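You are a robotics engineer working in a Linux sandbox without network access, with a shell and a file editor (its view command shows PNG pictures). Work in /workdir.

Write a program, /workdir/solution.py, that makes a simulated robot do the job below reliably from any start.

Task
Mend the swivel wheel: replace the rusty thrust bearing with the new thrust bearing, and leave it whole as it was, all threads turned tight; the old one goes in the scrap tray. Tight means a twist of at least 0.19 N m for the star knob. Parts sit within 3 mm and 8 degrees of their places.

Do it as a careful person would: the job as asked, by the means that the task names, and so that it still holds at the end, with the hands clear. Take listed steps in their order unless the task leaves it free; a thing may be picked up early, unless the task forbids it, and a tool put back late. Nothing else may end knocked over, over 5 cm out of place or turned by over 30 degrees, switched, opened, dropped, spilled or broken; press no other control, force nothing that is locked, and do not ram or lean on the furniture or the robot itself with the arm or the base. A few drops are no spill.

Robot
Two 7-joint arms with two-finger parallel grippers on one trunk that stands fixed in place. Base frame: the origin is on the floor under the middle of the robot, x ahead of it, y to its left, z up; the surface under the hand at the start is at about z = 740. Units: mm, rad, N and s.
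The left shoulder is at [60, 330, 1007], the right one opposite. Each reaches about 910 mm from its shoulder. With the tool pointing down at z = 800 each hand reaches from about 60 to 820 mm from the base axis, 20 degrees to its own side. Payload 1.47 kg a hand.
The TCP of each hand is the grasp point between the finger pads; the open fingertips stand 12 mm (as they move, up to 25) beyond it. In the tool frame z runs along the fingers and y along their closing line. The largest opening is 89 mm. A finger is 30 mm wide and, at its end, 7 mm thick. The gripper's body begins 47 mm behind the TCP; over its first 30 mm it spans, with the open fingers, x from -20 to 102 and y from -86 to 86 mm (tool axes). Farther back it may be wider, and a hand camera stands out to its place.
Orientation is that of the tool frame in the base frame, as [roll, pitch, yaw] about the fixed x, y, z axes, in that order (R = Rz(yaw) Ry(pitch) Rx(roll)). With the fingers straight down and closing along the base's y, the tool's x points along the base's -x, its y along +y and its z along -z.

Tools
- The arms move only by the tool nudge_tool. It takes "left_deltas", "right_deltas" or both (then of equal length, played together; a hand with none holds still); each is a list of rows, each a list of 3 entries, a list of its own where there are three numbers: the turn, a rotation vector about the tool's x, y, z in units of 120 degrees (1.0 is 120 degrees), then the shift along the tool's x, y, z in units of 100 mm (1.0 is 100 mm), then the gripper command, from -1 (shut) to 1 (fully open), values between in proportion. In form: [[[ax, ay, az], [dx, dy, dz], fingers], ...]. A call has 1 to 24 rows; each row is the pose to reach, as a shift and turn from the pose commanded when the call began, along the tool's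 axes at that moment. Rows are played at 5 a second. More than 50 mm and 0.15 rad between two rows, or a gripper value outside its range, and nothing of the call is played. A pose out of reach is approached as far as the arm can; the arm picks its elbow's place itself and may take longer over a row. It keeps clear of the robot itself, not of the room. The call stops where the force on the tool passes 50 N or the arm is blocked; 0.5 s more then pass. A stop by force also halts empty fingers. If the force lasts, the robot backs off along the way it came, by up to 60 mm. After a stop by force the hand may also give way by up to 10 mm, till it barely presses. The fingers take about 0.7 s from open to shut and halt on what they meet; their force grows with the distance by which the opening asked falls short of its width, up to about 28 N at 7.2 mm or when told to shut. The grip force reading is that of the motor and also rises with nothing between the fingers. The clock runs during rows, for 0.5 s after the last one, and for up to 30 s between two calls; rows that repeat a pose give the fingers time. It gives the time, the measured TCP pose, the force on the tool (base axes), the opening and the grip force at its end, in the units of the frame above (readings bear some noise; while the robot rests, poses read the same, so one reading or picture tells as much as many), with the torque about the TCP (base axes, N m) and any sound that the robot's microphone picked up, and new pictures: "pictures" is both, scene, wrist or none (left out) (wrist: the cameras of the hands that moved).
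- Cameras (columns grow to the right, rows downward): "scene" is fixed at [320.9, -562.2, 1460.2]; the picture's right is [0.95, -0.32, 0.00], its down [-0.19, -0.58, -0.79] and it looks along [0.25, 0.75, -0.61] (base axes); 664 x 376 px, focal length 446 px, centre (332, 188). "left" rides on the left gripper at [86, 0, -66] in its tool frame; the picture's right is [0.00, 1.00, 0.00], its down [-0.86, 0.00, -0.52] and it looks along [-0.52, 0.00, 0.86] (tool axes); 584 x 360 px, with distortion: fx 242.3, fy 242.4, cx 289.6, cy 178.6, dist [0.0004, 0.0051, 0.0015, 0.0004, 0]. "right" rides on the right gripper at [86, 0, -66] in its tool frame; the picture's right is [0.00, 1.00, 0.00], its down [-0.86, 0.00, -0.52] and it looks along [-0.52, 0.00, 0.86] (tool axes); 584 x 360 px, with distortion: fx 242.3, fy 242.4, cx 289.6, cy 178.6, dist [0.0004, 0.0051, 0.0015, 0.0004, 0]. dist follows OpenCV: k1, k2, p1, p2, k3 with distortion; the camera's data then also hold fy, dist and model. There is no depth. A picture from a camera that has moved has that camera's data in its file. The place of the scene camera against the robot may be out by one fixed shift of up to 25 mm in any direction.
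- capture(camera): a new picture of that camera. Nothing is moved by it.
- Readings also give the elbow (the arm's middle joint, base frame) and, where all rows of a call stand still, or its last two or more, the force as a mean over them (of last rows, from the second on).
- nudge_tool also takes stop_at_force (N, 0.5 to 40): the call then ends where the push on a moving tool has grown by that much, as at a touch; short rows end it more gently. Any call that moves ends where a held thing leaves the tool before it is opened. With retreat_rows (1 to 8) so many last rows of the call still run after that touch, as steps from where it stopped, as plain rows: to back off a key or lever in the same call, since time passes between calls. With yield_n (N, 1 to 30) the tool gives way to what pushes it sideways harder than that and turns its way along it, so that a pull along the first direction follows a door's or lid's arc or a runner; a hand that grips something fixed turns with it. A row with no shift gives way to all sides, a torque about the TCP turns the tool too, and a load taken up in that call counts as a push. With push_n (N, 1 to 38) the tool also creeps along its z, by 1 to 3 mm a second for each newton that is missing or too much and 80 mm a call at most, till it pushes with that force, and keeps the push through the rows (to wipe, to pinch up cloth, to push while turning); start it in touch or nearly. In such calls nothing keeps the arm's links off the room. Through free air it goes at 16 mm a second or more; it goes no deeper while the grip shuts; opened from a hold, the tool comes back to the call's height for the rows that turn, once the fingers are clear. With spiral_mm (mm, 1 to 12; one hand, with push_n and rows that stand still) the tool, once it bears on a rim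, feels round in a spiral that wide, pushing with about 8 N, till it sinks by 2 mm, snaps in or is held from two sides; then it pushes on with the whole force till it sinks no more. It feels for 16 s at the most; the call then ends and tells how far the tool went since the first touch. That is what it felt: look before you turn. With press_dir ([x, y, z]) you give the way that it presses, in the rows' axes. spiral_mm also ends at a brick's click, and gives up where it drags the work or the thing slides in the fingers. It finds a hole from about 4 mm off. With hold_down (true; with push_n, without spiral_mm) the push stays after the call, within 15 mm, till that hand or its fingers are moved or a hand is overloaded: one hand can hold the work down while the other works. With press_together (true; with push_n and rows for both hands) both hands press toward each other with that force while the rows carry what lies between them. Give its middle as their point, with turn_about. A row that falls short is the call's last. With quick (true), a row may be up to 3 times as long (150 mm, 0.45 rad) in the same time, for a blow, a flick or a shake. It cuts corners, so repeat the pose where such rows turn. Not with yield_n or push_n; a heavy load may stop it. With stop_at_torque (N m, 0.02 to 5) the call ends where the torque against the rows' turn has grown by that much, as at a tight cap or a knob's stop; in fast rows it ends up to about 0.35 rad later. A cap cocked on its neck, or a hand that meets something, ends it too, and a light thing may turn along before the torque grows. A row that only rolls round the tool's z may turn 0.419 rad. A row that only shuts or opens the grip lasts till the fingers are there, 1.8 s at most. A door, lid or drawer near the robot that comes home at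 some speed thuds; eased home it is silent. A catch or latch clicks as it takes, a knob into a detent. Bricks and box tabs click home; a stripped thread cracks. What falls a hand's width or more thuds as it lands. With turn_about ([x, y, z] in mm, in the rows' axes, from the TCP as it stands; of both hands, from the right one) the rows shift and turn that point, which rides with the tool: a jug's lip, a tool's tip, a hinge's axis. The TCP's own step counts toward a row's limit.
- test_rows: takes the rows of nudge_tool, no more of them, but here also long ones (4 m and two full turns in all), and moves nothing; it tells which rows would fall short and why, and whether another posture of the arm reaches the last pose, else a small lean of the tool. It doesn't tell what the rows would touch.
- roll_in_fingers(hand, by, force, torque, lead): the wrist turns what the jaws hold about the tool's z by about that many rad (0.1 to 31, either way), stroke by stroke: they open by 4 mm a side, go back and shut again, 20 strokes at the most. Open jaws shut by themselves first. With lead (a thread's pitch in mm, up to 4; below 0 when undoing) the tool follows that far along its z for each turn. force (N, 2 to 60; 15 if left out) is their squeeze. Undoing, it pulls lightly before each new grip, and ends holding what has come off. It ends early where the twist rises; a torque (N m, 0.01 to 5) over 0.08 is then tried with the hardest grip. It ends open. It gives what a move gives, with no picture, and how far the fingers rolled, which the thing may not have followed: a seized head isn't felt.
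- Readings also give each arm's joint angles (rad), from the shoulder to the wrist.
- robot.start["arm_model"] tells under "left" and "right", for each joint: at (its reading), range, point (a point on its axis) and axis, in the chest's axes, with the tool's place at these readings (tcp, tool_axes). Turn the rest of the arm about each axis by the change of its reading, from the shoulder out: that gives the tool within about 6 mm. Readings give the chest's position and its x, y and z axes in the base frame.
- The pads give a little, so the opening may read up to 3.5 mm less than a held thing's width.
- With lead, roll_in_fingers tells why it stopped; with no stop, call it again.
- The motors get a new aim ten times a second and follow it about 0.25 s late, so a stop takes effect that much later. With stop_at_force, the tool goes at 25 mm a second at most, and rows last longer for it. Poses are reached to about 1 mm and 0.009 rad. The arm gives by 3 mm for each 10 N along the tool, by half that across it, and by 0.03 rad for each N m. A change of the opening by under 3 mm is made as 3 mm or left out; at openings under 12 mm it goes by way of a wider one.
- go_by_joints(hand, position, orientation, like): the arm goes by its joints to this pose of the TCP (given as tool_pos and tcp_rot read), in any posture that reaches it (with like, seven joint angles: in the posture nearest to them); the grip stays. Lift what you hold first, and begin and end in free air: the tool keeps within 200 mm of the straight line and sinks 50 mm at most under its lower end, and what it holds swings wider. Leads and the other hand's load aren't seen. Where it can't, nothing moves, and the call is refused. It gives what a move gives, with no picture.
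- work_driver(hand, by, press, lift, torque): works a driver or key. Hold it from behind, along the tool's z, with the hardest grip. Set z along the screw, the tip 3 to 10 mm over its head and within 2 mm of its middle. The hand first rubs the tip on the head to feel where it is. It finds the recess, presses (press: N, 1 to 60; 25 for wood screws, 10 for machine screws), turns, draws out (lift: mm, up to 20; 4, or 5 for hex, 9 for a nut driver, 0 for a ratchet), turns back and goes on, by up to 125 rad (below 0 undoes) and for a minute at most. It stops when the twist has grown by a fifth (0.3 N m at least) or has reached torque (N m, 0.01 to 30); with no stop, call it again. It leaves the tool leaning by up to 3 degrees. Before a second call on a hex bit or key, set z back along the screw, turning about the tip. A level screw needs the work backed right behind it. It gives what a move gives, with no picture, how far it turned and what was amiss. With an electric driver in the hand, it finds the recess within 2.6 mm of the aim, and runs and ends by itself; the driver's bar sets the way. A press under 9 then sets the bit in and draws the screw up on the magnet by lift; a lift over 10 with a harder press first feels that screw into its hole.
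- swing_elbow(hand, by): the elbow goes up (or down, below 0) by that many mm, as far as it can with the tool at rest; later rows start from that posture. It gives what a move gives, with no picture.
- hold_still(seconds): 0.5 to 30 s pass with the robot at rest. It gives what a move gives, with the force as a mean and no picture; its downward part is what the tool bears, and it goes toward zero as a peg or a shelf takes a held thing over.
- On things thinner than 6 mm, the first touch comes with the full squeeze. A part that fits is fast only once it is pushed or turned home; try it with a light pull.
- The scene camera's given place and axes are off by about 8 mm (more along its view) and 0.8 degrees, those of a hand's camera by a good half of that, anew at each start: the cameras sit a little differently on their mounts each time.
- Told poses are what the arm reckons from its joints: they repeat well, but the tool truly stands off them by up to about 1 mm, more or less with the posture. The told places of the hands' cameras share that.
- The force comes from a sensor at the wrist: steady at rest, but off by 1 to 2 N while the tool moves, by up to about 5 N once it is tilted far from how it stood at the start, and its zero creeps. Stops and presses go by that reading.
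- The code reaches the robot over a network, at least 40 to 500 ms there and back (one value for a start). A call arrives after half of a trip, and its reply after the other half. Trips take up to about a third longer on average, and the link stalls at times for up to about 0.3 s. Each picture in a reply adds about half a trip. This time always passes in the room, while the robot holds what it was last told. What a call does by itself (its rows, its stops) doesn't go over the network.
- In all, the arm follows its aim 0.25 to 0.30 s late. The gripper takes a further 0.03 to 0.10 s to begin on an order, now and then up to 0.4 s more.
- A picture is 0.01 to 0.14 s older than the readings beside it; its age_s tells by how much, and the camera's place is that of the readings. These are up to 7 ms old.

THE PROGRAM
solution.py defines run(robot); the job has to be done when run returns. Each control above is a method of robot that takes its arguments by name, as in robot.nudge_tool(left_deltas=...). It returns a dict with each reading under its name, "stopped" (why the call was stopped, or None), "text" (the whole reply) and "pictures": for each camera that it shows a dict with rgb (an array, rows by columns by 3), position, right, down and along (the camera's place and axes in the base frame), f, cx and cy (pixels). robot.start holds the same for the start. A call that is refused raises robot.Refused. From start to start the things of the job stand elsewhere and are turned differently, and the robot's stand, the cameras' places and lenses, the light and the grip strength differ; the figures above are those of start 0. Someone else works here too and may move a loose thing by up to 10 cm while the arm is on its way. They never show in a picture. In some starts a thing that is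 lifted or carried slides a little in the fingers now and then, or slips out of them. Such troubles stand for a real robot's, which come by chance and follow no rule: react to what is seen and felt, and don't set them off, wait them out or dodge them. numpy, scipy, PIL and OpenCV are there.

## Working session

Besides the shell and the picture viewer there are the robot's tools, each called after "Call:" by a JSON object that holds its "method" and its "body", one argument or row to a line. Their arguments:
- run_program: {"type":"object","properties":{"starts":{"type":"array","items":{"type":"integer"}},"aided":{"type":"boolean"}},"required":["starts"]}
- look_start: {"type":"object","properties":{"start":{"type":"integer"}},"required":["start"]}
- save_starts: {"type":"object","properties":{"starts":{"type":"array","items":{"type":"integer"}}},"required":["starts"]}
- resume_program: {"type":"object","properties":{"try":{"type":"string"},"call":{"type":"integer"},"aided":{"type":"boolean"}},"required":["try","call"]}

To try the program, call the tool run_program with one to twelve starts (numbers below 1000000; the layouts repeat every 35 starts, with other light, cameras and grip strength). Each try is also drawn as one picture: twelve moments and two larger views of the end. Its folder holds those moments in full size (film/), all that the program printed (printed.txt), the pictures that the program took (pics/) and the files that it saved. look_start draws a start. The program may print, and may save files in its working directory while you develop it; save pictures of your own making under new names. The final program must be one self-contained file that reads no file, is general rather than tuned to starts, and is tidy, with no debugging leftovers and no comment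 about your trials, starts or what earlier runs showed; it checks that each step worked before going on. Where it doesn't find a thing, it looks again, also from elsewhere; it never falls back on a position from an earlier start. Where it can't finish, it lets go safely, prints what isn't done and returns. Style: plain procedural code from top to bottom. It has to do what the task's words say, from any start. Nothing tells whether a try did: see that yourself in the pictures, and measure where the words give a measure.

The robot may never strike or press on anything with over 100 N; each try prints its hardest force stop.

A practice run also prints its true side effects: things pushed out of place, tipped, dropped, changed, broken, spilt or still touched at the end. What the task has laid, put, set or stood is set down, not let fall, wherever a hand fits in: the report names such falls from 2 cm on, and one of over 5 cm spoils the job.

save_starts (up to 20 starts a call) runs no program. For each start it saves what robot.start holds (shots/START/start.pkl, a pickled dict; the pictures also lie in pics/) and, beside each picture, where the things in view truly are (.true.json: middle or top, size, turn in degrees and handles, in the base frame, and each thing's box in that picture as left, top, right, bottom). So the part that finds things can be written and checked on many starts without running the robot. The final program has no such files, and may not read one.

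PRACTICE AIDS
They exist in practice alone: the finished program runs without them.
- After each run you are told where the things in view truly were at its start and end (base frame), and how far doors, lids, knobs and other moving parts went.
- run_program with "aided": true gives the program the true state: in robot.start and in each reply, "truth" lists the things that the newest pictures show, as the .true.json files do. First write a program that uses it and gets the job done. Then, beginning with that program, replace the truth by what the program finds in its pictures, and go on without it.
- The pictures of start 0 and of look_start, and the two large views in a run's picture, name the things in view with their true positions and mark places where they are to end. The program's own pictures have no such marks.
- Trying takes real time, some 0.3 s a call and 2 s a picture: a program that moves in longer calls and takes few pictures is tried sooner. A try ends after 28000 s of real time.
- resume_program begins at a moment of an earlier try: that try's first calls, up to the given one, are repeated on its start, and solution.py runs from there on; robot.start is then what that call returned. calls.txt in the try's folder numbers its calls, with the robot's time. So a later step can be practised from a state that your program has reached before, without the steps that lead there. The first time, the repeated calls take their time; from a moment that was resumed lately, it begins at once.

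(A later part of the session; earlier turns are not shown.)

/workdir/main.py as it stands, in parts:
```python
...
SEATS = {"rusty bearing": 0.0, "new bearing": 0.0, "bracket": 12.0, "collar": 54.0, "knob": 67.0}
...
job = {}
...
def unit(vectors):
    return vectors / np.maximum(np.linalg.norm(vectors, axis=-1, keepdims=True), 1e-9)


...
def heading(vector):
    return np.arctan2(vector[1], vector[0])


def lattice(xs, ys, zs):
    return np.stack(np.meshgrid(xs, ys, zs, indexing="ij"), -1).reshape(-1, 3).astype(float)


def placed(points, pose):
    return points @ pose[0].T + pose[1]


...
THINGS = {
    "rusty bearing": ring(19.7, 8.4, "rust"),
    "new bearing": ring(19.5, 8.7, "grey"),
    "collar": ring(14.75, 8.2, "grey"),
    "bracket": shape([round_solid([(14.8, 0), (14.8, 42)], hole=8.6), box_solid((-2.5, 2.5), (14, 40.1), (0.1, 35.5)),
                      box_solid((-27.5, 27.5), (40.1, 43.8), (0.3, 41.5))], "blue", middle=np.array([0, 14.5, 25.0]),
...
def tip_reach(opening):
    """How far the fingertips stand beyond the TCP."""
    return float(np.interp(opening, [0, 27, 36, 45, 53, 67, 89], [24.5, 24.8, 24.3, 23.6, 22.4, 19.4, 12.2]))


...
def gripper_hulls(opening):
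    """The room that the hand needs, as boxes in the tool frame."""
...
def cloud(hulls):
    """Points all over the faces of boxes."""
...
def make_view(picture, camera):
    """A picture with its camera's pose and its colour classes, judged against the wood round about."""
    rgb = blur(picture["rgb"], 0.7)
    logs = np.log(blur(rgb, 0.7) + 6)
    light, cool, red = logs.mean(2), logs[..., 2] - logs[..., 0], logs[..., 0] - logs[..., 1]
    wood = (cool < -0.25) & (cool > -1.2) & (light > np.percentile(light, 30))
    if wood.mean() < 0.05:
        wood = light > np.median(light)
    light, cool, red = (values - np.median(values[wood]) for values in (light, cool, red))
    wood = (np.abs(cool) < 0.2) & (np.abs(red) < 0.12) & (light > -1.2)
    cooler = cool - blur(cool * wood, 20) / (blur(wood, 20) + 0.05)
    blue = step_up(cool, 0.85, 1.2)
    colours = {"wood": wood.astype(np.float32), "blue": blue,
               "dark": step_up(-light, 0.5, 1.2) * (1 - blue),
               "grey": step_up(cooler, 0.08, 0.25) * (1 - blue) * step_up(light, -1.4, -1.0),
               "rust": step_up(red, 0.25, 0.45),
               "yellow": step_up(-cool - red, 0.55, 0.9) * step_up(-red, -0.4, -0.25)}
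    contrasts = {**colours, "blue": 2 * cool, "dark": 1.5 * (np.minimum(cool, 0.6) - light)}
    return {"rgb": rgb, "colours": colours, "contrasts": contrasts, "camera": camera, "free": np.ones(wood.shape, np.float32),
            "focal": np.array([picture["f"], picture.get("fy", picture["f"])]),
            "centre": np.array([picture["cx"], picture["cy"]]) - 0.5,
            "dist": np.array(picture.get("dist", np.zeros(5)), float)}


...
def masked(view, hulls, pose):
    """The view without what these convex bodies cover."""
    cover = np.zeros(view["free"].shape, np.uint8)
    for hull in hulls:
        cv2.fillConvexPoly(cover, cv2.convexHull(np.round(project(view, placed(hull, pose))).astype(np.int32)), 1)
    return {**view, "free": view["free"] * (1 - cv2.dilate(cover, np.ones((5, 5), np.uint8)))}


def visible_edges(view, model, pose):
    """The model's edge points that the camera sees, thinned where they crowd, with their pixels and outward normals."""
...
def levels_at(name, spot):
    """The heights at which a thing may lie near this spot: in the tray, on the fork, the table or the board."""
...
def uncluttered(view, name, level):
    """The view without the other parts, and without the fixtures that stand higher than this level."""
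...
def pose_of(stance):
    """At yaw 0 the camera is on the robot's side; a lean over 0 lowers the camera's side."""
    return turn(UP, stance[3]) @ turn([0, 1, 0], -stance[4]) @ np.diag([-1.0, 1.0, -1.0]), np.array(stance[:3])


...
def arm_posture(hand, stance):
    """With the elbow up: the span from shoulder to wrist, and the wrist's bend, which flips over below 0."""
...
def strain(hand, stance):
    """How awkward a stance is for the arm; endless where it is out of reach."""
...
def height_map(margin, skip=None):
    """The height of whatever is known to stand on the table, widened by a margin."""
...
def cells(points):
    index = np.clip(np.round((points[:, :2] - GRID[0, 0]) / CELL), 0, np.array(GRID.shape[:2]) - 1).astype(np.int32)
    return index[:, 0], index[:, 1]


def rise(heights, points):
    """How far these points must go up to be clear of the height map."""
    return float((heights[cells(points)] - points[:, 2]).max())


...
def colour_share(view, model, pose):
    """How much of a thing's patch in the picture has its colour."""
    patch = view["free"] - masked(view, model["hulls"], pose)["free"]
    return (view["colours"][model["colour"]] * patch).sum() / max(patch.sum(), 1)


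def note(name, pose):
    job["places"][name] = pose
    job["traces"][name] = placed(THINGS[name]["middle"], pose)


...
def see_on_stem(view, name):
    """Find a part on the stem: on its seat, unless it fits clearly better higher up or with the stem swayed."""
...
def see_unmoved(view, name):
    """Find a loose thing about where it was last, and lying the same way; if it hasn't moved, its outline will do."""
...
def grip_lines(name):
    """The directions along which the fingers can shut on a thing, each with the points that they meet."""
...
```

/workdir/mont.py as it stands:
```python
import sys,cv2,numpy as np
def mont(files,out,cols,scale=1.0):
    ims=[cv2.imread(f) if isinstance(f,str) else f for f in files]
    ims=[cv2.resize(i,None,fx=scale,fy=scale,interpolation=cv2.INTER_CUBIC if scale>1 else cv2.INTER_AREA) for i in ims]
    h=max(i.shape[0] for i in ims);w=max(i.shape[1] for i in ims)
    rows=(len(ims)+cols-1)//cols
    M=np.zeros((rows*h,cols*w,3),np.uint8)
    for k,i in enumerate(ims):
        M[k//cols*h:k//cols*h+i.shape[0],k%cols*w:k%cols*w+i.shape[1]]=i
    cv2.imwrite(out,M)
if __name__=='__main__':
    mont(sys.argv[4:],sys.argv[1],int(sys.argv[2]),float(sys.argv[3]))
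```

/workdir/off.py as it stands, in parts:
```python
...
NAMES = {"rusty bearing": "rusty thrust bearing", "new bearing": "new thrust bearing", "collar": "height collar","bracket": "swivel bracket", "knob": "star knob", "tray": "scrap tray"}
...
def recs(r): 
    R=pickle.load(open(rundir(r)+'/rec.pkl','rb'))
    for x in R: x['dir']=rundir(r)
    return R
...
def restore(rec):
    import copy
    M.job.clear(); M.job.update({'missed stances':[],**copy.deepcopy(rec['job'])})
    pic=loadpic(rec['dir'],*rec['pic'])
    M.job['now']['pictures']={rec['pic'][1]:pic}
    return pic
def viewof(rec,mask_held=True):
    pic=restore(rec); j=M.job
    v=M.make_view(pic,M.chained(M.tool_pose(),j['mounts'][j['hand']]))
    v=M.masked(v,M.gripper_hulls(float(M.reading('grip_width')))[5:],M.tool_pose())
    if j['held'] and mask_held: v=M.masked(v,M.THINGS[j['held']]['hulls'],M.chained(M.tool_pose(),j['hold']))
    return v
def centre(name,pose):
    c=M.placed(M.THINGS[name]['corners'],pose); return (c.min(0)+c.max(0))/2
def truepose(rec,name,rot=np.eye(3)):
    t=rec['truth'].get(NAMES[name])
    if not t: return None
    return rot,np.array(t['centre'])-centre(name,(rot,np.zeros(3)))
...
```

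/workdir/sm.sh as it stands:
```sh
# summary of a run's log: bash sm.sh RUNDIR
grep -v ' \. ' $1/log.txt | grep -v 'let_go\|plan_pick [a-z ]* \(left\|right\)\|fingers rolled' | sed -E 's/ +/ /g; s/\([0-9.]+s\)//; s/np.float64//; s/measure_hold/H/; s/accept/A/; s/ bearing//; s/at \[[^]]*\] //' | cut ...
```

View /workdir/runs/020_start53/film.png

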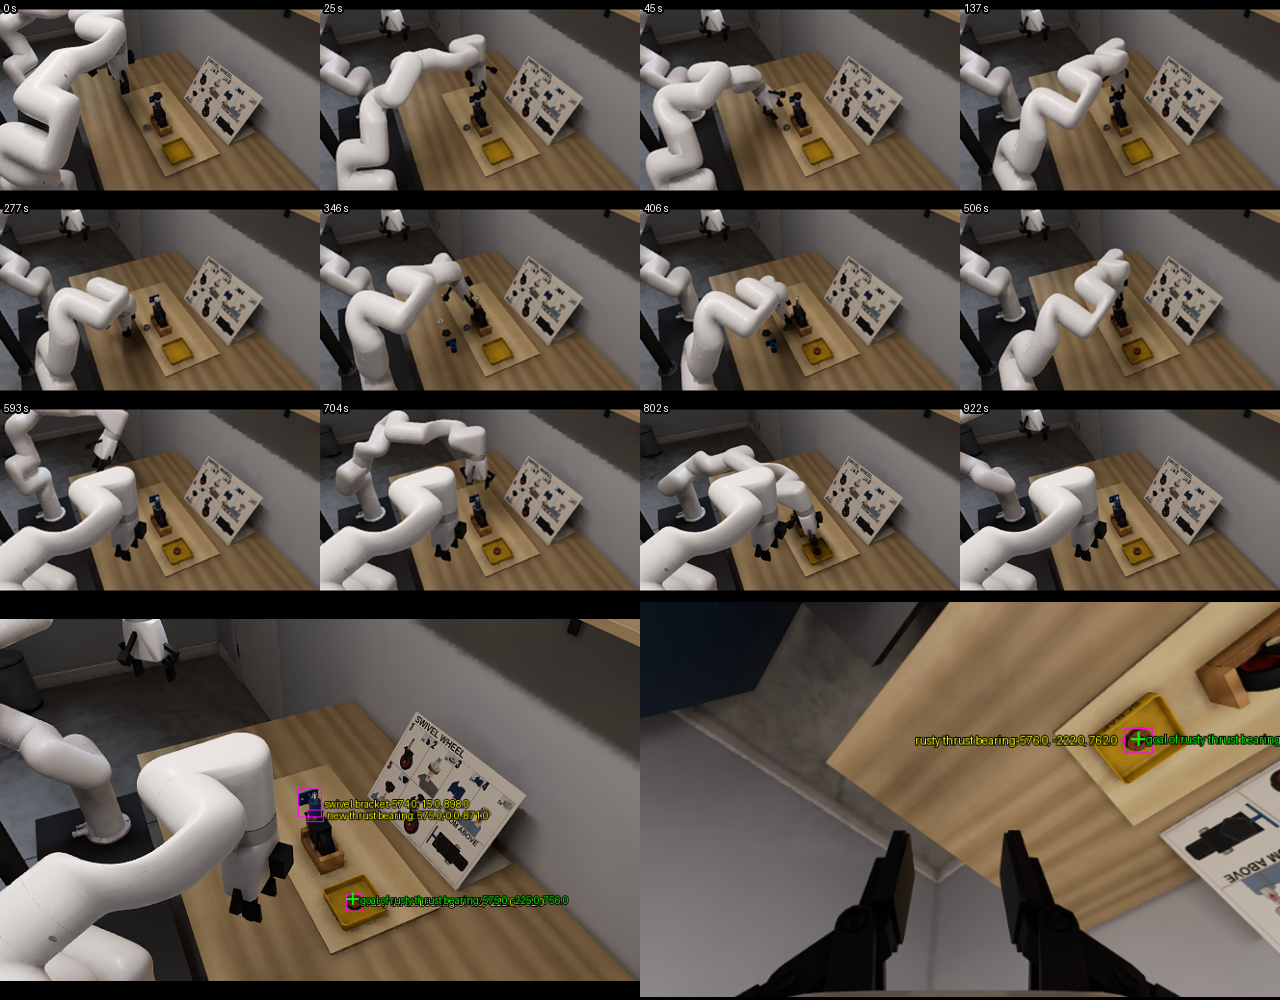

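```bash
cd /workdir && bash sm.sh runs/020_start53 150 | awk '$1>=198' | head -50; python3 - <<'E'
import glob,json
fs=sorted(glob.glob('/workdir/runs/020_start53/pics/*'))
print(len(fs),fs[-6:])
E
```

```text
198 531.8 INJECTED DROP collar 1
199 533.3 TEXT right joints allow a turn about the tool's z of: [5.76, -0.873] | heard: thud
200 534.5 TEXT right joints allow a turn about the tool's z of: [5.76, -0.873] | heard: thud
200 534.5 !! put the collar slipped out of the fingers
200 534.5 back_off 
202 537.5 find ('collar',)
204 539.5 = A collar False x1 share 0.42 col 0.13 tilt 0 ERR [ 499.5 -158.7 866.1] ttilt 90 
212 554.3 = A collar False x1 share 0.32 col 0.00 tilt 90 ERR [602.5 153. 695.9] ttilt 90 
214 558.2 = A collar False x1 share 0.20 col 0.00 tilt 90 ERR [382.5 16.7 695.9] ttilt 90 
220 567.9 = A collar False x1 share 0.44 col 0.02 tilt 90 ERR [ 485. -202.2 820.9] ttilt 90 
222 570.7 = A collar False x1 share 0.42 col 0.19 tilt 0 ERR [ 499.5 -158.6 866.1] ttilt 90 
231 588.7 calibrate left
237 595.8 = calibrate [ 85.4 2.6 -69.4] 
239 602.2 = A collar False x1 share 0.07 col 0.35 tilt 90 ERR [569.7 492.4 695.9] ttilt 90 
251 633.5 = A collar False x1 share 0.34 col 0.00 tilt 90 ERR [ 579.4 -484.1 695.9] ttilt 90 
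253 637.1 = A collar False x1 share 0.17 col 0.00 tilt 90 ERR [ 391. -292.7 695.9] ttilt 90 
262 653.9 = A collar False x1 share 0.06 col 0.00 tilt 90 ERR [176. 332.7 695.9] ttilt 90 
268 667.0 TEXT left hand out of reach, approached as far as the arm can: row 3 (row 3: the arm is stretched; short by 2.0 mm and 0.122 rad) | left joi
269 667.9 TEXT left hand out of reach, approached as far as the arm can: row 1 (row 1: the arm is stretched; short by 1.0 mm and 0.105 rad) | left joi
271 669.5 TEXT left hand out of reach, approached as far as the arm can: row 1 (row 1: the arm is stretched; short by 4.0 mm and 0.087 rad) | left joi
278 679.6 = A collar False x1 share 0.08 col 0.00 tilt 90 
281 684.5 = A collar False x1 share 0.38 col 0.20 tilt 0 
286 693.2 = A collar False x1 share 0.23 col 0.10 tilt 90 
291 701.6 = A collar False x1 share 0.26 col 0.00 tilt 90 
293 704.4 = A collar False x1 share 0.39 col 0.21 tilt 0 
300 720.3 = A collar False x1 share 0.24 col 0.81 tilt 90 
317 750.3 = A collar False x1 share 0.11 col 0.00 tilt 0 
319 754.5 = A collar False x1 share 0.09 col 0.30 tilt 90 
327 772.3 = A collar False x1 share 0.24 col 0.00 tilt 90 
329 777.5 = A collar False x1 share 0.19 col 0.10 tilt 90 
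341 801.7 = A collar False x1 share 0.23 col 0.06 tilt 90 
344 804.6 = A collar False x1 share 0.16 col 0.05 tilt 90 
347 811.1 TEXT left hand out of reach, approached as far as the arm can: row 5 (row 5: the arm is stretched; short by 3.0 mm and 0.087 rad) | left joi
348 812.0 TEXT left hand out of reach, approached as far as the arm can: row 1 (row 1: the arm is stretched; short by 2.0 mm and 0.07 rad) | left join
352 818.0 = A collar False x1 share 0.31 col 0.14 tilt 0 
357 825.8 = A collar False x1 share 0.26 col 0.10 tilt 90 
359 829.8 = A collar False x1 share 0.16 col 0.00 tilt 90 
362 835.7 = A collar False x1 share 0.27 col 0.00 tilt 90 
364 838.4 = A collar False x1 share 0.41 col 0.21 tilt 0 
368 845.4 = A collar False x1 share 0.26 col 0.05 tilt 90 
386 873.3 = A collar False x1 share 0.25 col 0.00 tilt 90 
396 892.3 = A collar False x1 share 0.00 col 0.00 tilt 0 
402 900.4 TEXT left hand out of reach, approached as far as the arm can: row 4 (row 4: the arm is stretched; short by 3.0 mm and 0.105 rad) | left joi
403 901.3 TEXT left hand out of reach, approached as far as the arm can: row 1 (row 1: the arm is stretched; short by 3.0 mm and 0.052 rad) | left joi
404 902.1 TEXT left hand out of reach, approached as far as the arm can: row 1 (row 1: the arm is stretched; short by 4.0 mm and 0.035 rad) | left joi
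412 912.0 = A collar False x1 share 0.05 col 0.00 tilt 90 
414 916.8 = A collar False x1 share 0.00 col 0.00 tilt 90 
414 916.8 !! find the collar isn't to be seen
414 916.8 !! transfer the collar isn't to be seen
414 916.8 withdraw 
218 ['/workdir/runs/020_start53/pics/440_scene.json', '/workdir/runs/020_start53/pics/440_scene.png', '/workdir/runs/020_start53/pics/447_left.json', '/workdir/runs/020_start53/pics/447_left.png', '/workdir/runs/020_start53/pics/449_left.json', '/workdir/runs/020_start53/pics/449_left.png']
```

```bash
cd /workdir && cat > t23.py <<'E'
from off import *
import sys
def last(run,call):
    R=recs(run); r=[r for r in R if r['pic'][0]<=call and r['f']!='measure_hold'][-1]; restore(r); return r
for run,call,name in (('020_start153',207,'collar'),('020_start162',999,'new bearing')):
    r=last(run,call); j=M.job
    t=r['truth'][NAMES[name]]
    M.note(name,truepose(r,name))
    print(name,t['centre'],j['stack'][1],list(j['places']),j['missed stances'])
    model,pose=M.THINGS[name],j['places'][name]
    for margin in (2,0):
      heights=M.height_map(margin); floor=M.placed(model['corners'],pose)[:,2].min()
      res=[]
      for line,body in M.grip_lines(name):
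        across=M.unit(line*[1,1,0]); width,yaw=np.ptp(body@across),M.heading(across)-np.pi/2
        middle=M.placed(model['middle'],pose)
        opening=min(89,width+6+2*margin); points,reach=M.cloud(M.gripper_hulls(opening)),M.tip_reach(width)
        for lean,ahead in M.lattice(M.LEANS,np.arange(-12,13,2),[0])[:,:2]:
            axes=M.pose_of([0,0,0,yaw,lean])[0]
            tip=middle-9*M.UP+ahead*np.cross(across,M.UP)
            hp=M.placed(points,(axes,tip-reach*axes[:,2]))
            lift=max(0,2+M.rise(heights,hp),2+floor-tip[2]+15*abs(np.sin(lean)))
            stance=np.r_[tip-reach*axes[:,2]+lift*M.UP,yaw,lean]
            sideways,_,depth=(tip+lift*M.UP-middle)@axes
            bite=min(depth,14-abs(sideways),7)
            k=np.argmax(heights[M.cells(hp)]-hp[:,2])
            res.append((round(bite,1),round(np.degrees(yaw)),lean,ahead,round(lift,1),points[k],[ (round(M.strain(h,stance),1),np.round(M.arm_posture(h,stance),2).tolist()) for h in M.SIDES]))
      res.sort(key=lambda x:-x[0])
      print('margin',margin)
      for x in res[:6]: print(x)
E
python3 t23.py
```

```text
collar [522.0, 7.0, 758.0] [575.    0.3 866.6] ['tray', 'knob', 'rusty bearing', 'new bearing', 'bracket', 'collar'] []
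margin 2
(np.float64(1.0), -180, np.float64(-0.95), np.float64(-8.0), 18.5, array([-15. , -27.2,  24. ]), [(inf, [398.76, -0.26]), (inf, [406.77, -0.24])])
(np.float64(-0.6), -180, np.float64(-0.95), np.float64(-6.0), 18.5, array([-15. , -27.2,  24. ]), [(inf, [397.48, -0.26]), (inf, [405.53, -0.24])])
(np.float64(-1.3), -180, np.float64(-0.78), np.float64(-6.0), 16.7, array([-15. , -27.2,  24. ]), [(inf, [403.74, -0.12]), (inf, [411.3, -0.1])])
(np.float64(-2.2), -195, np.float64(-0.95), np.float64(-4.0), 18.5, array([-15. , -27.2,  24. ]), [(inf, [387.91, -0.41]), (inf, [432.34, 0.0])])
(np.float64(-2.2), -180, np.float64(-0.95), np.float64(-4.0), 18.5, array([-15. , -27.2,  24. ]), [(inf, [396.2, -0.26]), (inf, [404.29, -0.24])])
(np.float64(-2.4), 0, np.float64(0.45), np.float64(2.0), 12.6, array([ 15. , -27.2,  24. ]), [(np.float64(2.7), [413.59, 0.17]), (np.float64(2.5), [422.49, 0.19])])
margin 0
(np.float64(0.9), -180, np.float64(-0.95), np.float64(-8.0), 18.6, array([-15. , -25.2,  24.3]), [(inf, [398.71, -0.26]), (inf, [406.73, -0.24])])
(np.float64(0.3), -180, np.float64(-0.95), np.float64(-10.0), 18.6, array([-15. , -25.2,  24.3]), [(inf, [400.0, -0.26]), (inf, [407.97, -0.24])])
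(np.float64(-0.0), -180, np.float64(-0.78), np.float64(-8.0), 16.9, array([-15. , -25.2,  24.3]), [(inf, [404.94, -0.12]), (inf, [412.47, -0.1])])
(np.float64(-0.7), -180, np.float64(-0.95), np.float64(-6.0), 18.6, array([-15. , -25.2,  24.3]), [(inf, [397.43, -0.26]), (inf, [405.49, -0.24])])
(np.float64(-1.4), -180, np.float64(-0.78), np.float64(-6.0), 16.9, array([-15. , -25.2,  24.3]), [(inf, [403.69, -0.12]), (inf, [411.25, -0.1])])
(np.float64(-1.7), 0, np.float64(0.45), np.float64(4.0), 12.9, array([ 15. , -25.2,  24.3]), [(np.float64(2.7), [414.95, 0.17]), (np.float64(2.5), [423.82, 0.19])])
new bearing [619.0, 130.0, 758.0] [675.  149.7 866.8] ['tray', 'knob', 'collar', 'bracket', 'rusty bearing', 'new bearing'] [('left', array([ 739.2, -136.6,  836.4,    2.6,   -0.6]))]
margin 2
(np.float64(1.0), -180, np.float64(-0.95), np.float64(-8.0), 18.4, array([-15., -32.,  23.]), [(inf, [418.94, -0.37]), (inf, [540.36, -0.04])])
(np.float64(0.5), -180, np.float64(-0.95), np.float64(-10.0), 18.4, array([-15., -32.,  23.]), [(inf, [420.63, -0.37]), (inf, [541.49, -0.03])])
(np.float64(0.2), -180, np.float64(-0.78), np.float64(-8.0), 16.6, array([-15., -32.,  23.]), [(inf, [427.05, -0.21]), (inf, [546.35, 0.13])])
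(np.float64(-0.6), 0, np.float64(0.3), np.float64(2.0), 10.2, array([ 15., -32.,  23.]), [(np.float64(2.0), [449.49, 0.32]), (0.0, [592.15, 0.66])])
(np.float64(-0.6), -180, np.float64(-0.95), np.float64(-6.0), 18.4, array([-15., -32.,  23.]), [(inf, [417.24, -0.37]), (inf, [539.23, -0.04])])
(np.float64(-1.2), 0, np.float64(0.3), np.float64(0.0), 10.2, array([ 15., -32.,  23.]), [(np.float64(2.0), [447.68, 0.32]), (0.0, [590.72, 0.65])])
margin 0
(np.float64(0.8), -180, np.float64(-0.95), np.float64(-8.0), 18.7, array([-15. , -30. ,  23.6]), [(inf, [418.86, -0.37]), (inf, [540.3, -0.04])])
(np.float64(0.3), -180, np.float64(-0.95), np.float64(-10.0), 18.7, array([-15. , -30. ,  23.6]), [(inf, [420.56, -0.37]), (inf, [541.43, -0.03])])
(np.float64(-0.1), -180, np.float64(-0.78), np.float64(-8.0), 17.0, array([-15. , -30. ,  23.6]), [(inf, [426.88, -0.21]), (inf, [546.29, 0.13])])
(np.float64(-0.5), 0, np.float64(0.3), np.float64(4.0), 10.8, array([ 15. , -30. ,  23.6]), [(np.float64(1.9), [451.29, 0.33]), (0.0, [593.57, 0.66])])
(np.float64(-0.8), -195, np.float64(-0.95), np.float64(-6.0), 18.7, array([-15. , -30. ,  23.6]), [(inf, [423.17, -0.4]), (np.float64(2.5), [571.26, 0.2])])
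(np.float64(-0.8), -180, np.float64(-0.95), np.float64(-6.0), 18.7, array([-15. , -30. ,  23.6]), [(inf, [417.17, -0.37]), (inf, [539.17, -0.04])])
```

```bash
cd /workdir && cat > t24.py <<'E'
from off import *
import sys
ims=[]
for a in sys.argv[1:]:
    run,call,n=a.split(':'); run=run.replace('/','_start')
    R=recs(run); i=[i for i,r in enumerate(R) if r['f']!='measure_hold' and r['args'][0].startswith(n) and r['pic'][0]==int(call)][0]; r=R[i]
    v=viewof(r); n=r['args'][0]
    p=M.job['places'][n]
    v=M.uncluttered(v,n,M.levels_at(n,M.job['traces'][n])[0])
    im=(255*(v['rgb'][...,::-1]/255)**0.7*(0.5+0.5*v['free'][...,None])).astype(np.uint8)
    for u,w in M.visible_edges(v,M.THINGS[n],p)[1]: cv2.circle(im,(int(u),int(w)),1,(0,255,0),-1)
    c=np.repeat(np.clip(v['contrasts'][M.THINGS[n]['colour']],0,1)[...,None]*255,3,2).astype(np.uint8)
    ims.append(np.hstack([im,c]))
cv2.imwrite('v/a.png',np.vstack(ims))
E
python3 t24.py 020/141:107:tray 020/141:139:tray; grep -c "A tray False\|accept tray False" runs/01[89]*/log.txt runs/020*/log.txt | grep -v ":0"
```

```text
runs/018_start104/log.txt:1
runs/018_start122/log.txt:7
runs/019_start104/log.txt:1
runs/019_start126/log.txt:1
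runs/020_start141/log.txt:7
runs/020_start174/log.txt:5
runs/020_start53/log.txt:1
```

View /workdir/v/a.png

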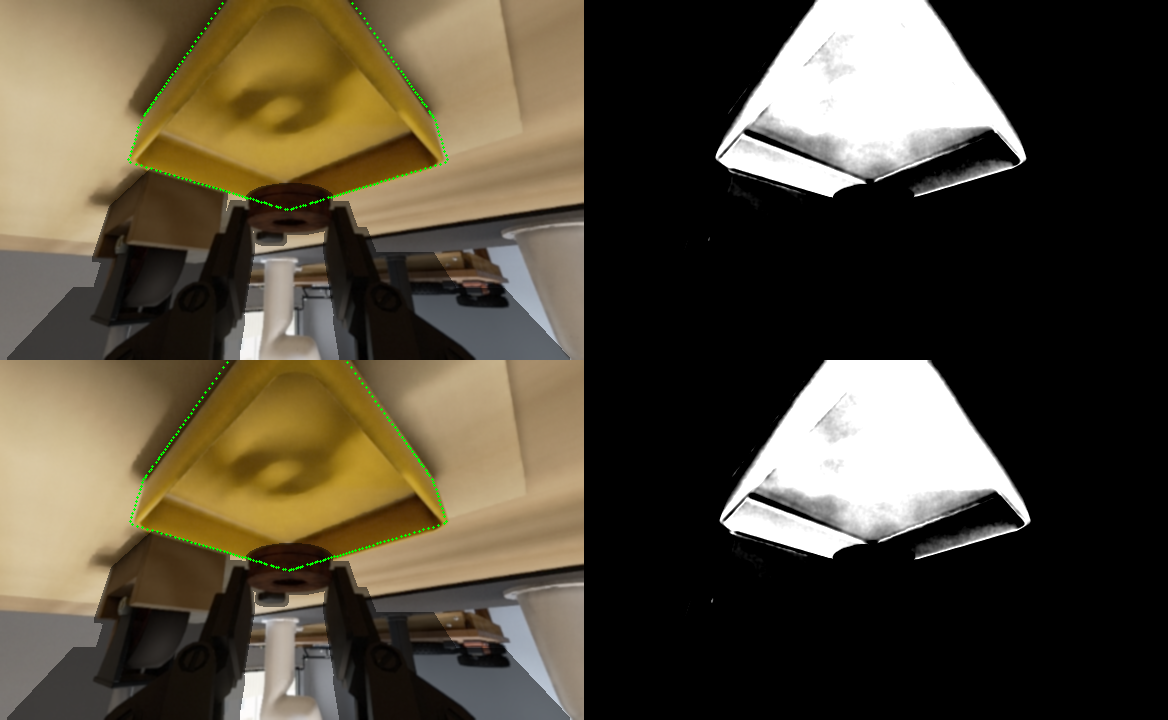

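```bash
cd /workdir && cat > t25.py <<'E'
from off import *
import glob,sys
from multiprocessing import Pool
def one(d):
    run=d.split('/')[1]; out=[]
    for r in recs(run):
        if r['f']=='see_unmoved' and r['args'][0]=='tray':
            res=[]
            for cre in (False,True):
                M.THINGS['tray']['creases']=cre
                v=viewof(r); t=r['truth'].get('scrap tray'); S=[]
                sk=M.seek
                def seek(*a): x=sk(*a); S.append(x); return x
                M.seek=seek; ok=M.see_unmoved(v,'tray'); M.seek=sk
                e=centre('tray',S[0][0])-t['centre'] if t else np.zeros(3)
                res.append((ok,round(S[0][1],2),round(float(np.linalg.norm(e[:2])),1),round(float(M.colour_share(M.uncluttered(v,'tray',750),M.THINGS['tray'],S[0][0])),2)))
            out.append((run,r['pic'][0],*res))
    return out
if __name__=='__main__':
    with Pool(4) as p: A=sum(p.map(one,sorted(glob.glob('runs/01[89]_*')+glob.glob('runs/020_*'))),[])
    for k in (2,3):
        a=np.array([x[k] for x in A],float); print(len(a),'ok',a[:,0].mean(),'share pct',np.percentile(a[:,1],[0,5,25,50]).round(2).tolist(),'err',np.percentile(a[:,2],[50,90,100]))
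    for x in A:
        if not x[2][0] or not x[3][0] or x[3][2]>3: print(x)
E
nproc; python3 t25.py
```

```text
2
52 ok 0.8461538461538461 share pct [0.23, 0.29, 0.71, 0.82] err [3.3 5.3 7.4]
52 ok 0.8076923076923077 share pct [0.19, 0.33, 0.72, 0.84] err [3.2 5.3 7.3]
('019_start101', 101, (True, 0.8, 3.4, 0.35), (True, 0.91, 3.5, 0.35))
('019_start101', 107, (True, 0.78, 3.9, 0.24), (True, 0.79, 3.5, 0.24))
('019_start104', 115, (True, 0.84, 5.4, 0.48), (True, 0.83, 5.4, 0.48))
('019_start104', 121, (True, 0.86, 4.9, 0.36), (True, 0.86, 4.9, 0.36))
('019_start125', 99, (True, 0.8, 2.7, 0.5), (True, 0.79, 3.1, 0.5))
('019_start126', 109, (True, 0.87, 4.0, 0.47), (True, 0.89, 4.1, 0.47))
('019_start128', 221, (True, 0.85, 4.0, 0.48), (True, 0.88, 4.0, 0.48))
('019_start129', 124, (True, 0.86, 4.3, 0.53), (True, 0.86, 4.3, 0.53))
('019_start129', 130, (True, 0.82, 4.1, 0.49), (True, 0.81, 4.2, 0.49))
('019_start45', 158, (True, 0.8, 3.7, 0.54), (True, 0.84, 3.7, 0.54))
('020_start141', 99, (False, 0.31, 3.9, 0.56), (False, 0.19, 5.3, 0.51))
('020_start141', 107, (False, 0.27, 7.4, 0.7), (False, 0.32, 7.3, 0.71))
('020_start141', 115, (False, 0.23, 5.6, 0.72), (False, 0.34, 6.3, 0.73))
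('020_start141', 123, (False, 0.31, 4.5, 0.55), (False, 0.31, 4.8, 0.55))
('020_start141', 131, (False, 0.25, 5.2, 0.72), (True, 0.64, 0.6, 0.78))
('020_start141', 139, (False, 0.4, 0.7, 0.78), (False, 0.41, 2.1, 0.76))
('020_start141', 147, (True, 0.45, 5.3, 0.59), (False, 0.37, 4.5, 0.59))
('020_start141', 149, (False, 0.33, 4.1, 0.57), (False, 0.37, 4.3, 0.57))
('020_start143', 105, (True, 0.84, 4.6, 0.43), (True, 0.85, 4.6, 0.43))
('020_start143', 107, (True, 0.88, 3.1, 0.45), (True, 0.88, 3.1, 0.45))
('020_start150', 117, (True, 0.85, 4.4, 0.4), (True, 0.89, 4.4, 0.4))
('020_start153', 109, (True, 0.5, 3.3, 0.6), (False, 0.4, 3.3, 0.6))
('020_start159', 113, (True, 0.84, 4.5, 0.39), (True, 0.87, 4.5, 0.39))
('020_start162', 104, (True, 0.81, 4.9, 0.5), (True, 0.81, 4.9, 0.5))
('020_start162', 110, (True, 0.76, 3.7, 0.38), (True, 0.76, 3.7, 0.38))
('020_start169', 111, (True, 0.85, 5.3, 0.56), (True, 0.88, 5.3, 0.56))
('020_start169', 117, (True, 0.81, 3.7, 0.48), (True, 0.83, 3.7, 0.48))
('020_start174', 178, (True, 0.89, 3.7, 0.49), (True, 0.9, 3.7, 0.49))
('020_start53', 103, (False, 0.32, 2.4, 0.55), (False, 0.34, 2.6, 0.56))
('020_start88', 112, (True, 0.48, 6.6, 0.6), (False, 0.4, 6.6, 0.6))
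('020_start88', 118, (True, 0.62, 6.9, 0.6), (True, 0.52, 6.2, 0.59))
```

```bash
cd /workdir && cat > t26.py <<'E'
from off import *
import glob,sys
from multiprocessing import Pool
def one(d):
    run=d.split('/')[1]; out=[]
    for r in recs(run):
        if r['f']=='see_on_stem':
            n=r['args'][0]; t=r['truth'].get(NAMES[n]); st=r['job']['stack'][1]
            on=bool(t is not None and np.linalg.norm((np.array(t['centre'])-st)[:2]-([0,14.5] if n=='bracket' else 0))<12 and t['centre'][2]>860)
            cases=[(n,on)]
            if n=='bracket' and on: cases.append(('collar',False))
            for n,on in cases:
                v=viewof(r); S=[]
                ac=M.accept
                def accept(views,name,pose,share,least):
                    patch=views[0]['free']-M.masked(views[0],M.THINGS[name]['hulls'],pose)['free']
                    S.append((share,M.colour_share(views[0],M.THINGS[name],pose),pose[1][2]-st[2]-M.SEATS[name],(views[0]['colours']['blue']*patch).sum()/max(1,patch.sum()))); return ac(views,name,pose,share,least)
                M.accept=accept; ok=M.see_on_stem(v,n); M.accept=ac
                low=0
                if n=='collar':
                    low=M.seek([v],M.THINGS[n],[(np.eye(3),st+42*M.UP)],M.lattice([0],[0],[0]),[0.8,0.8,0.3,0.01,0.01,0.15])[1]
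                out.append((run,r['pic'][0],n,on,ok,*np.round(S[0],2).tolist(),round(low,2)))
    return out
if __name__=='__main__':
    with Pool(2) as p: A=sum(p.map(one,sorted(glob.glob('runs/01[89]_*')+glob.glob('runs/020_*'))),[])
    pickle.dump(A,open('onstem.pkl','wb'))
    for n in M.SEATS:
        for on in (True,False):
            a=np.array([x[4:] for x in A if x[2]==n and x[3]==on],float)
            if len(a): print(n,on,len(a),'ok',a[:,0].mean().round(2),'share',np.percentile(a[:,1],[0,5,50,95,100]).round(2).tolist(),'col',np.percentile(a[:,2],[0,5,50,95,100]).round(2).tolist(),'blue',np.percentile(a[:,4],[0,5,50,95,100]).round(2).tolist(),'share-low',np.percentile(a[:,1]-a[:,5],[0,5,50,95,100]).round(2).tolist())
    for x in A:
        if x[3]!=x[4]: print(x)
E
time python3 t26.py
```

```text
rusty bearing True 35 ok 1.0 share [0.63, 0.64, 0.75, 0.87, 0.89] col [0.63, 0.65, 0.71, 0.78, 0.83] blue [0.0, 0.0, 0.0, 0.0, 0.0] share-low [0.63, 0.64, 0.75, 0.87, 0.89]
rusty bearing False 3 ok 0.0 share [0.16, 0.16, 0.17, 0.21, 0.21] col [0.0, 0.0, 0.0, 0.0, 0.0] blue [0.0, 0.0, 0.0, 0.0, 0.0] share-low [0.16, 0.16, 0.17, 0.21, 0.21]
new bearing True 33 ok 1.0 share [0.53, 0.56, 0.7, 0.82, 0.83] col [0.47, 0.59, 0.74, 0.86, 0.88] blue [0.0, 0.0, 0.0, 0.0, 0.0] share-low [0.53, 0.56, 0.7, 0.82, 0.83]
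new bearing False 12 ok 0.0 share [0.12, 0.13, 0.18, 0.34, 0.35] col [0.0, 0.01, 0.04, 0.28, 0.55] blue [0.0, 0.0, 0.0, 0.01, 0.02] share-low [0.12, 0.13, 0.18, 0.34, 0.35]
bracket True 71 ok 0.99 share [0.37, 0.74, 0.86, 0.91, 0.93] col [0.24, 0.37, 0.53, 0.63, 0.68] blue [0.24, 0.37, 0.53, 0.63, 0.68] share-low [0.37, 0.74, 0.86, 0.91, 0.93]
collar True 76 ok 1.0 share [0.6, 0.67, 0.75, 0.87, 0.89] col [0.35, 0.52, 0.69, 0.82, 0.87] blue [0.0, 0.0, 0.01, 0.04, 0.05] share-low [0.13, 0.21, 0.33, 0.49, 0.53]
collar False 81 ok 0.02 share [0.25, 0.31, 0.43, 0.5, 0.53] col [0.08, 0.1, 0.19, 0.33, 0.62] blue [0.13, 0.33, 0.45, 0.59, 0.62] share-low [-0.26, -0.21, -0.08, 0.02, 0.28]
knob True 64 ok 1.0 share [0.65, 0.7, 0.81, 0.92, 0.94] col [0.79, 0.8, 0.83, 0.86, 0.88] blue [0.0, 0.0, 0.01, 0.02, 0.03] share-low [0.65, 0.7, 0.81, 0.92, 0.94]
knob False 10 ok 0.0 share [0.0, 0.0, 0.02, 0.17, 0.17] col [0.01, 0.01, 0.04, 0.15, 0.17] blue [0.0, 0.0, 0.02, 0.19, 0.25] share-low [0.0, 0.0, 0.02, 0.17, 0.17]
('019_start45', 113, 'bracket', True, False, 0.37, 0.45, 41.91, 0.45, 0)
('020_start143', 180, 'collar', False, True, 0.51, 0.62, -0.02, 0.13, 0.54)
('020_start153', 228, 'collar', False, True, 0.47, 0.49, 0.06, 0.28, 0.49)
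real	0m44.473s
user	1m18.882s
sys	0m0.750s
```

```bash
cd /workdir && bash sm.sh runs/020_start143 150 | awk '$1>=178' | head -40; echo; bash sm.sh runs/020_start174 170 | grep -n "!!\|INJ" 
```

```text
178 514.0 find ('collar',)
180 516.4 = note collar tilt 0 ERR [ 56.2 21. 168.4] ttilt 0 [0.51, 0.37, 0.48] 
180 516.4 = A collar True x1 share 0.51 col 0.62 
180 516.4 transfer ('knob', 'stem')
180 516.4 pick ('knob', 'stem')
183 521.9 = note knob tilt 0 ERR [-1.2 1. 0.3] ttilt 0 [0.83] 
188 532.4 = H knob [0.89, 0.94, 0.92] mid [ 1.2 -0.1 14.7] up 0.01 tilt 0 ERR [-1.1 1.8 -0.6] ttilt 0 
188 532.4 put ('knob', 'stem')
194 542.1 = H knob [0.78, 0.84, 0.66] mid [ 1.2 -0. 14.7] up 0.00 tilt 0 ERR [ 0.9 -2.3 0.2] ttilt 0 
197 547.3 start_thread 
205 563.7 = start_thread True 
205 563.7 = note knob tilt 0 ERR [ 0.7 2.3 -0.7] ttilt 0 [] 
208 568.4 = note knob tilt 0 ERR [-0.3 1.9 0.7] ttilt 0 [0.14, 0.22, 0.7] 
208 568.4 = A knob True x1 share 0.70 col 0.88 
208 568.4 tighten 
208 568.4 transfer ('knob', 'stem')
216 730.3 feels_tight 
220 735.8 = feels_tight True 
222 738.5 = note knob tilt 0 ERR [-1. -0.5 1.2] ttilt 0 [0.65, 0.65, 0.68] 
222 738.5 = A knob True x1 share 0.65 col 0.85 
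222 738.5 withdraw 

28: 61 285.7 INJECTED DROP knob 0
30: 63 289.6 !! put the knob slipped out of the fingers
85:194 522.3 !! pick the fingers missed the new
123:280 669.6 INJECTED DROP knob 0
125:282 672.2 !! put the knob slipped out of the fingers
146:323 769.0 !! pick the arm doesn't reach that far
160:336 796.6 !! pick the arm doesn't reach that far
```

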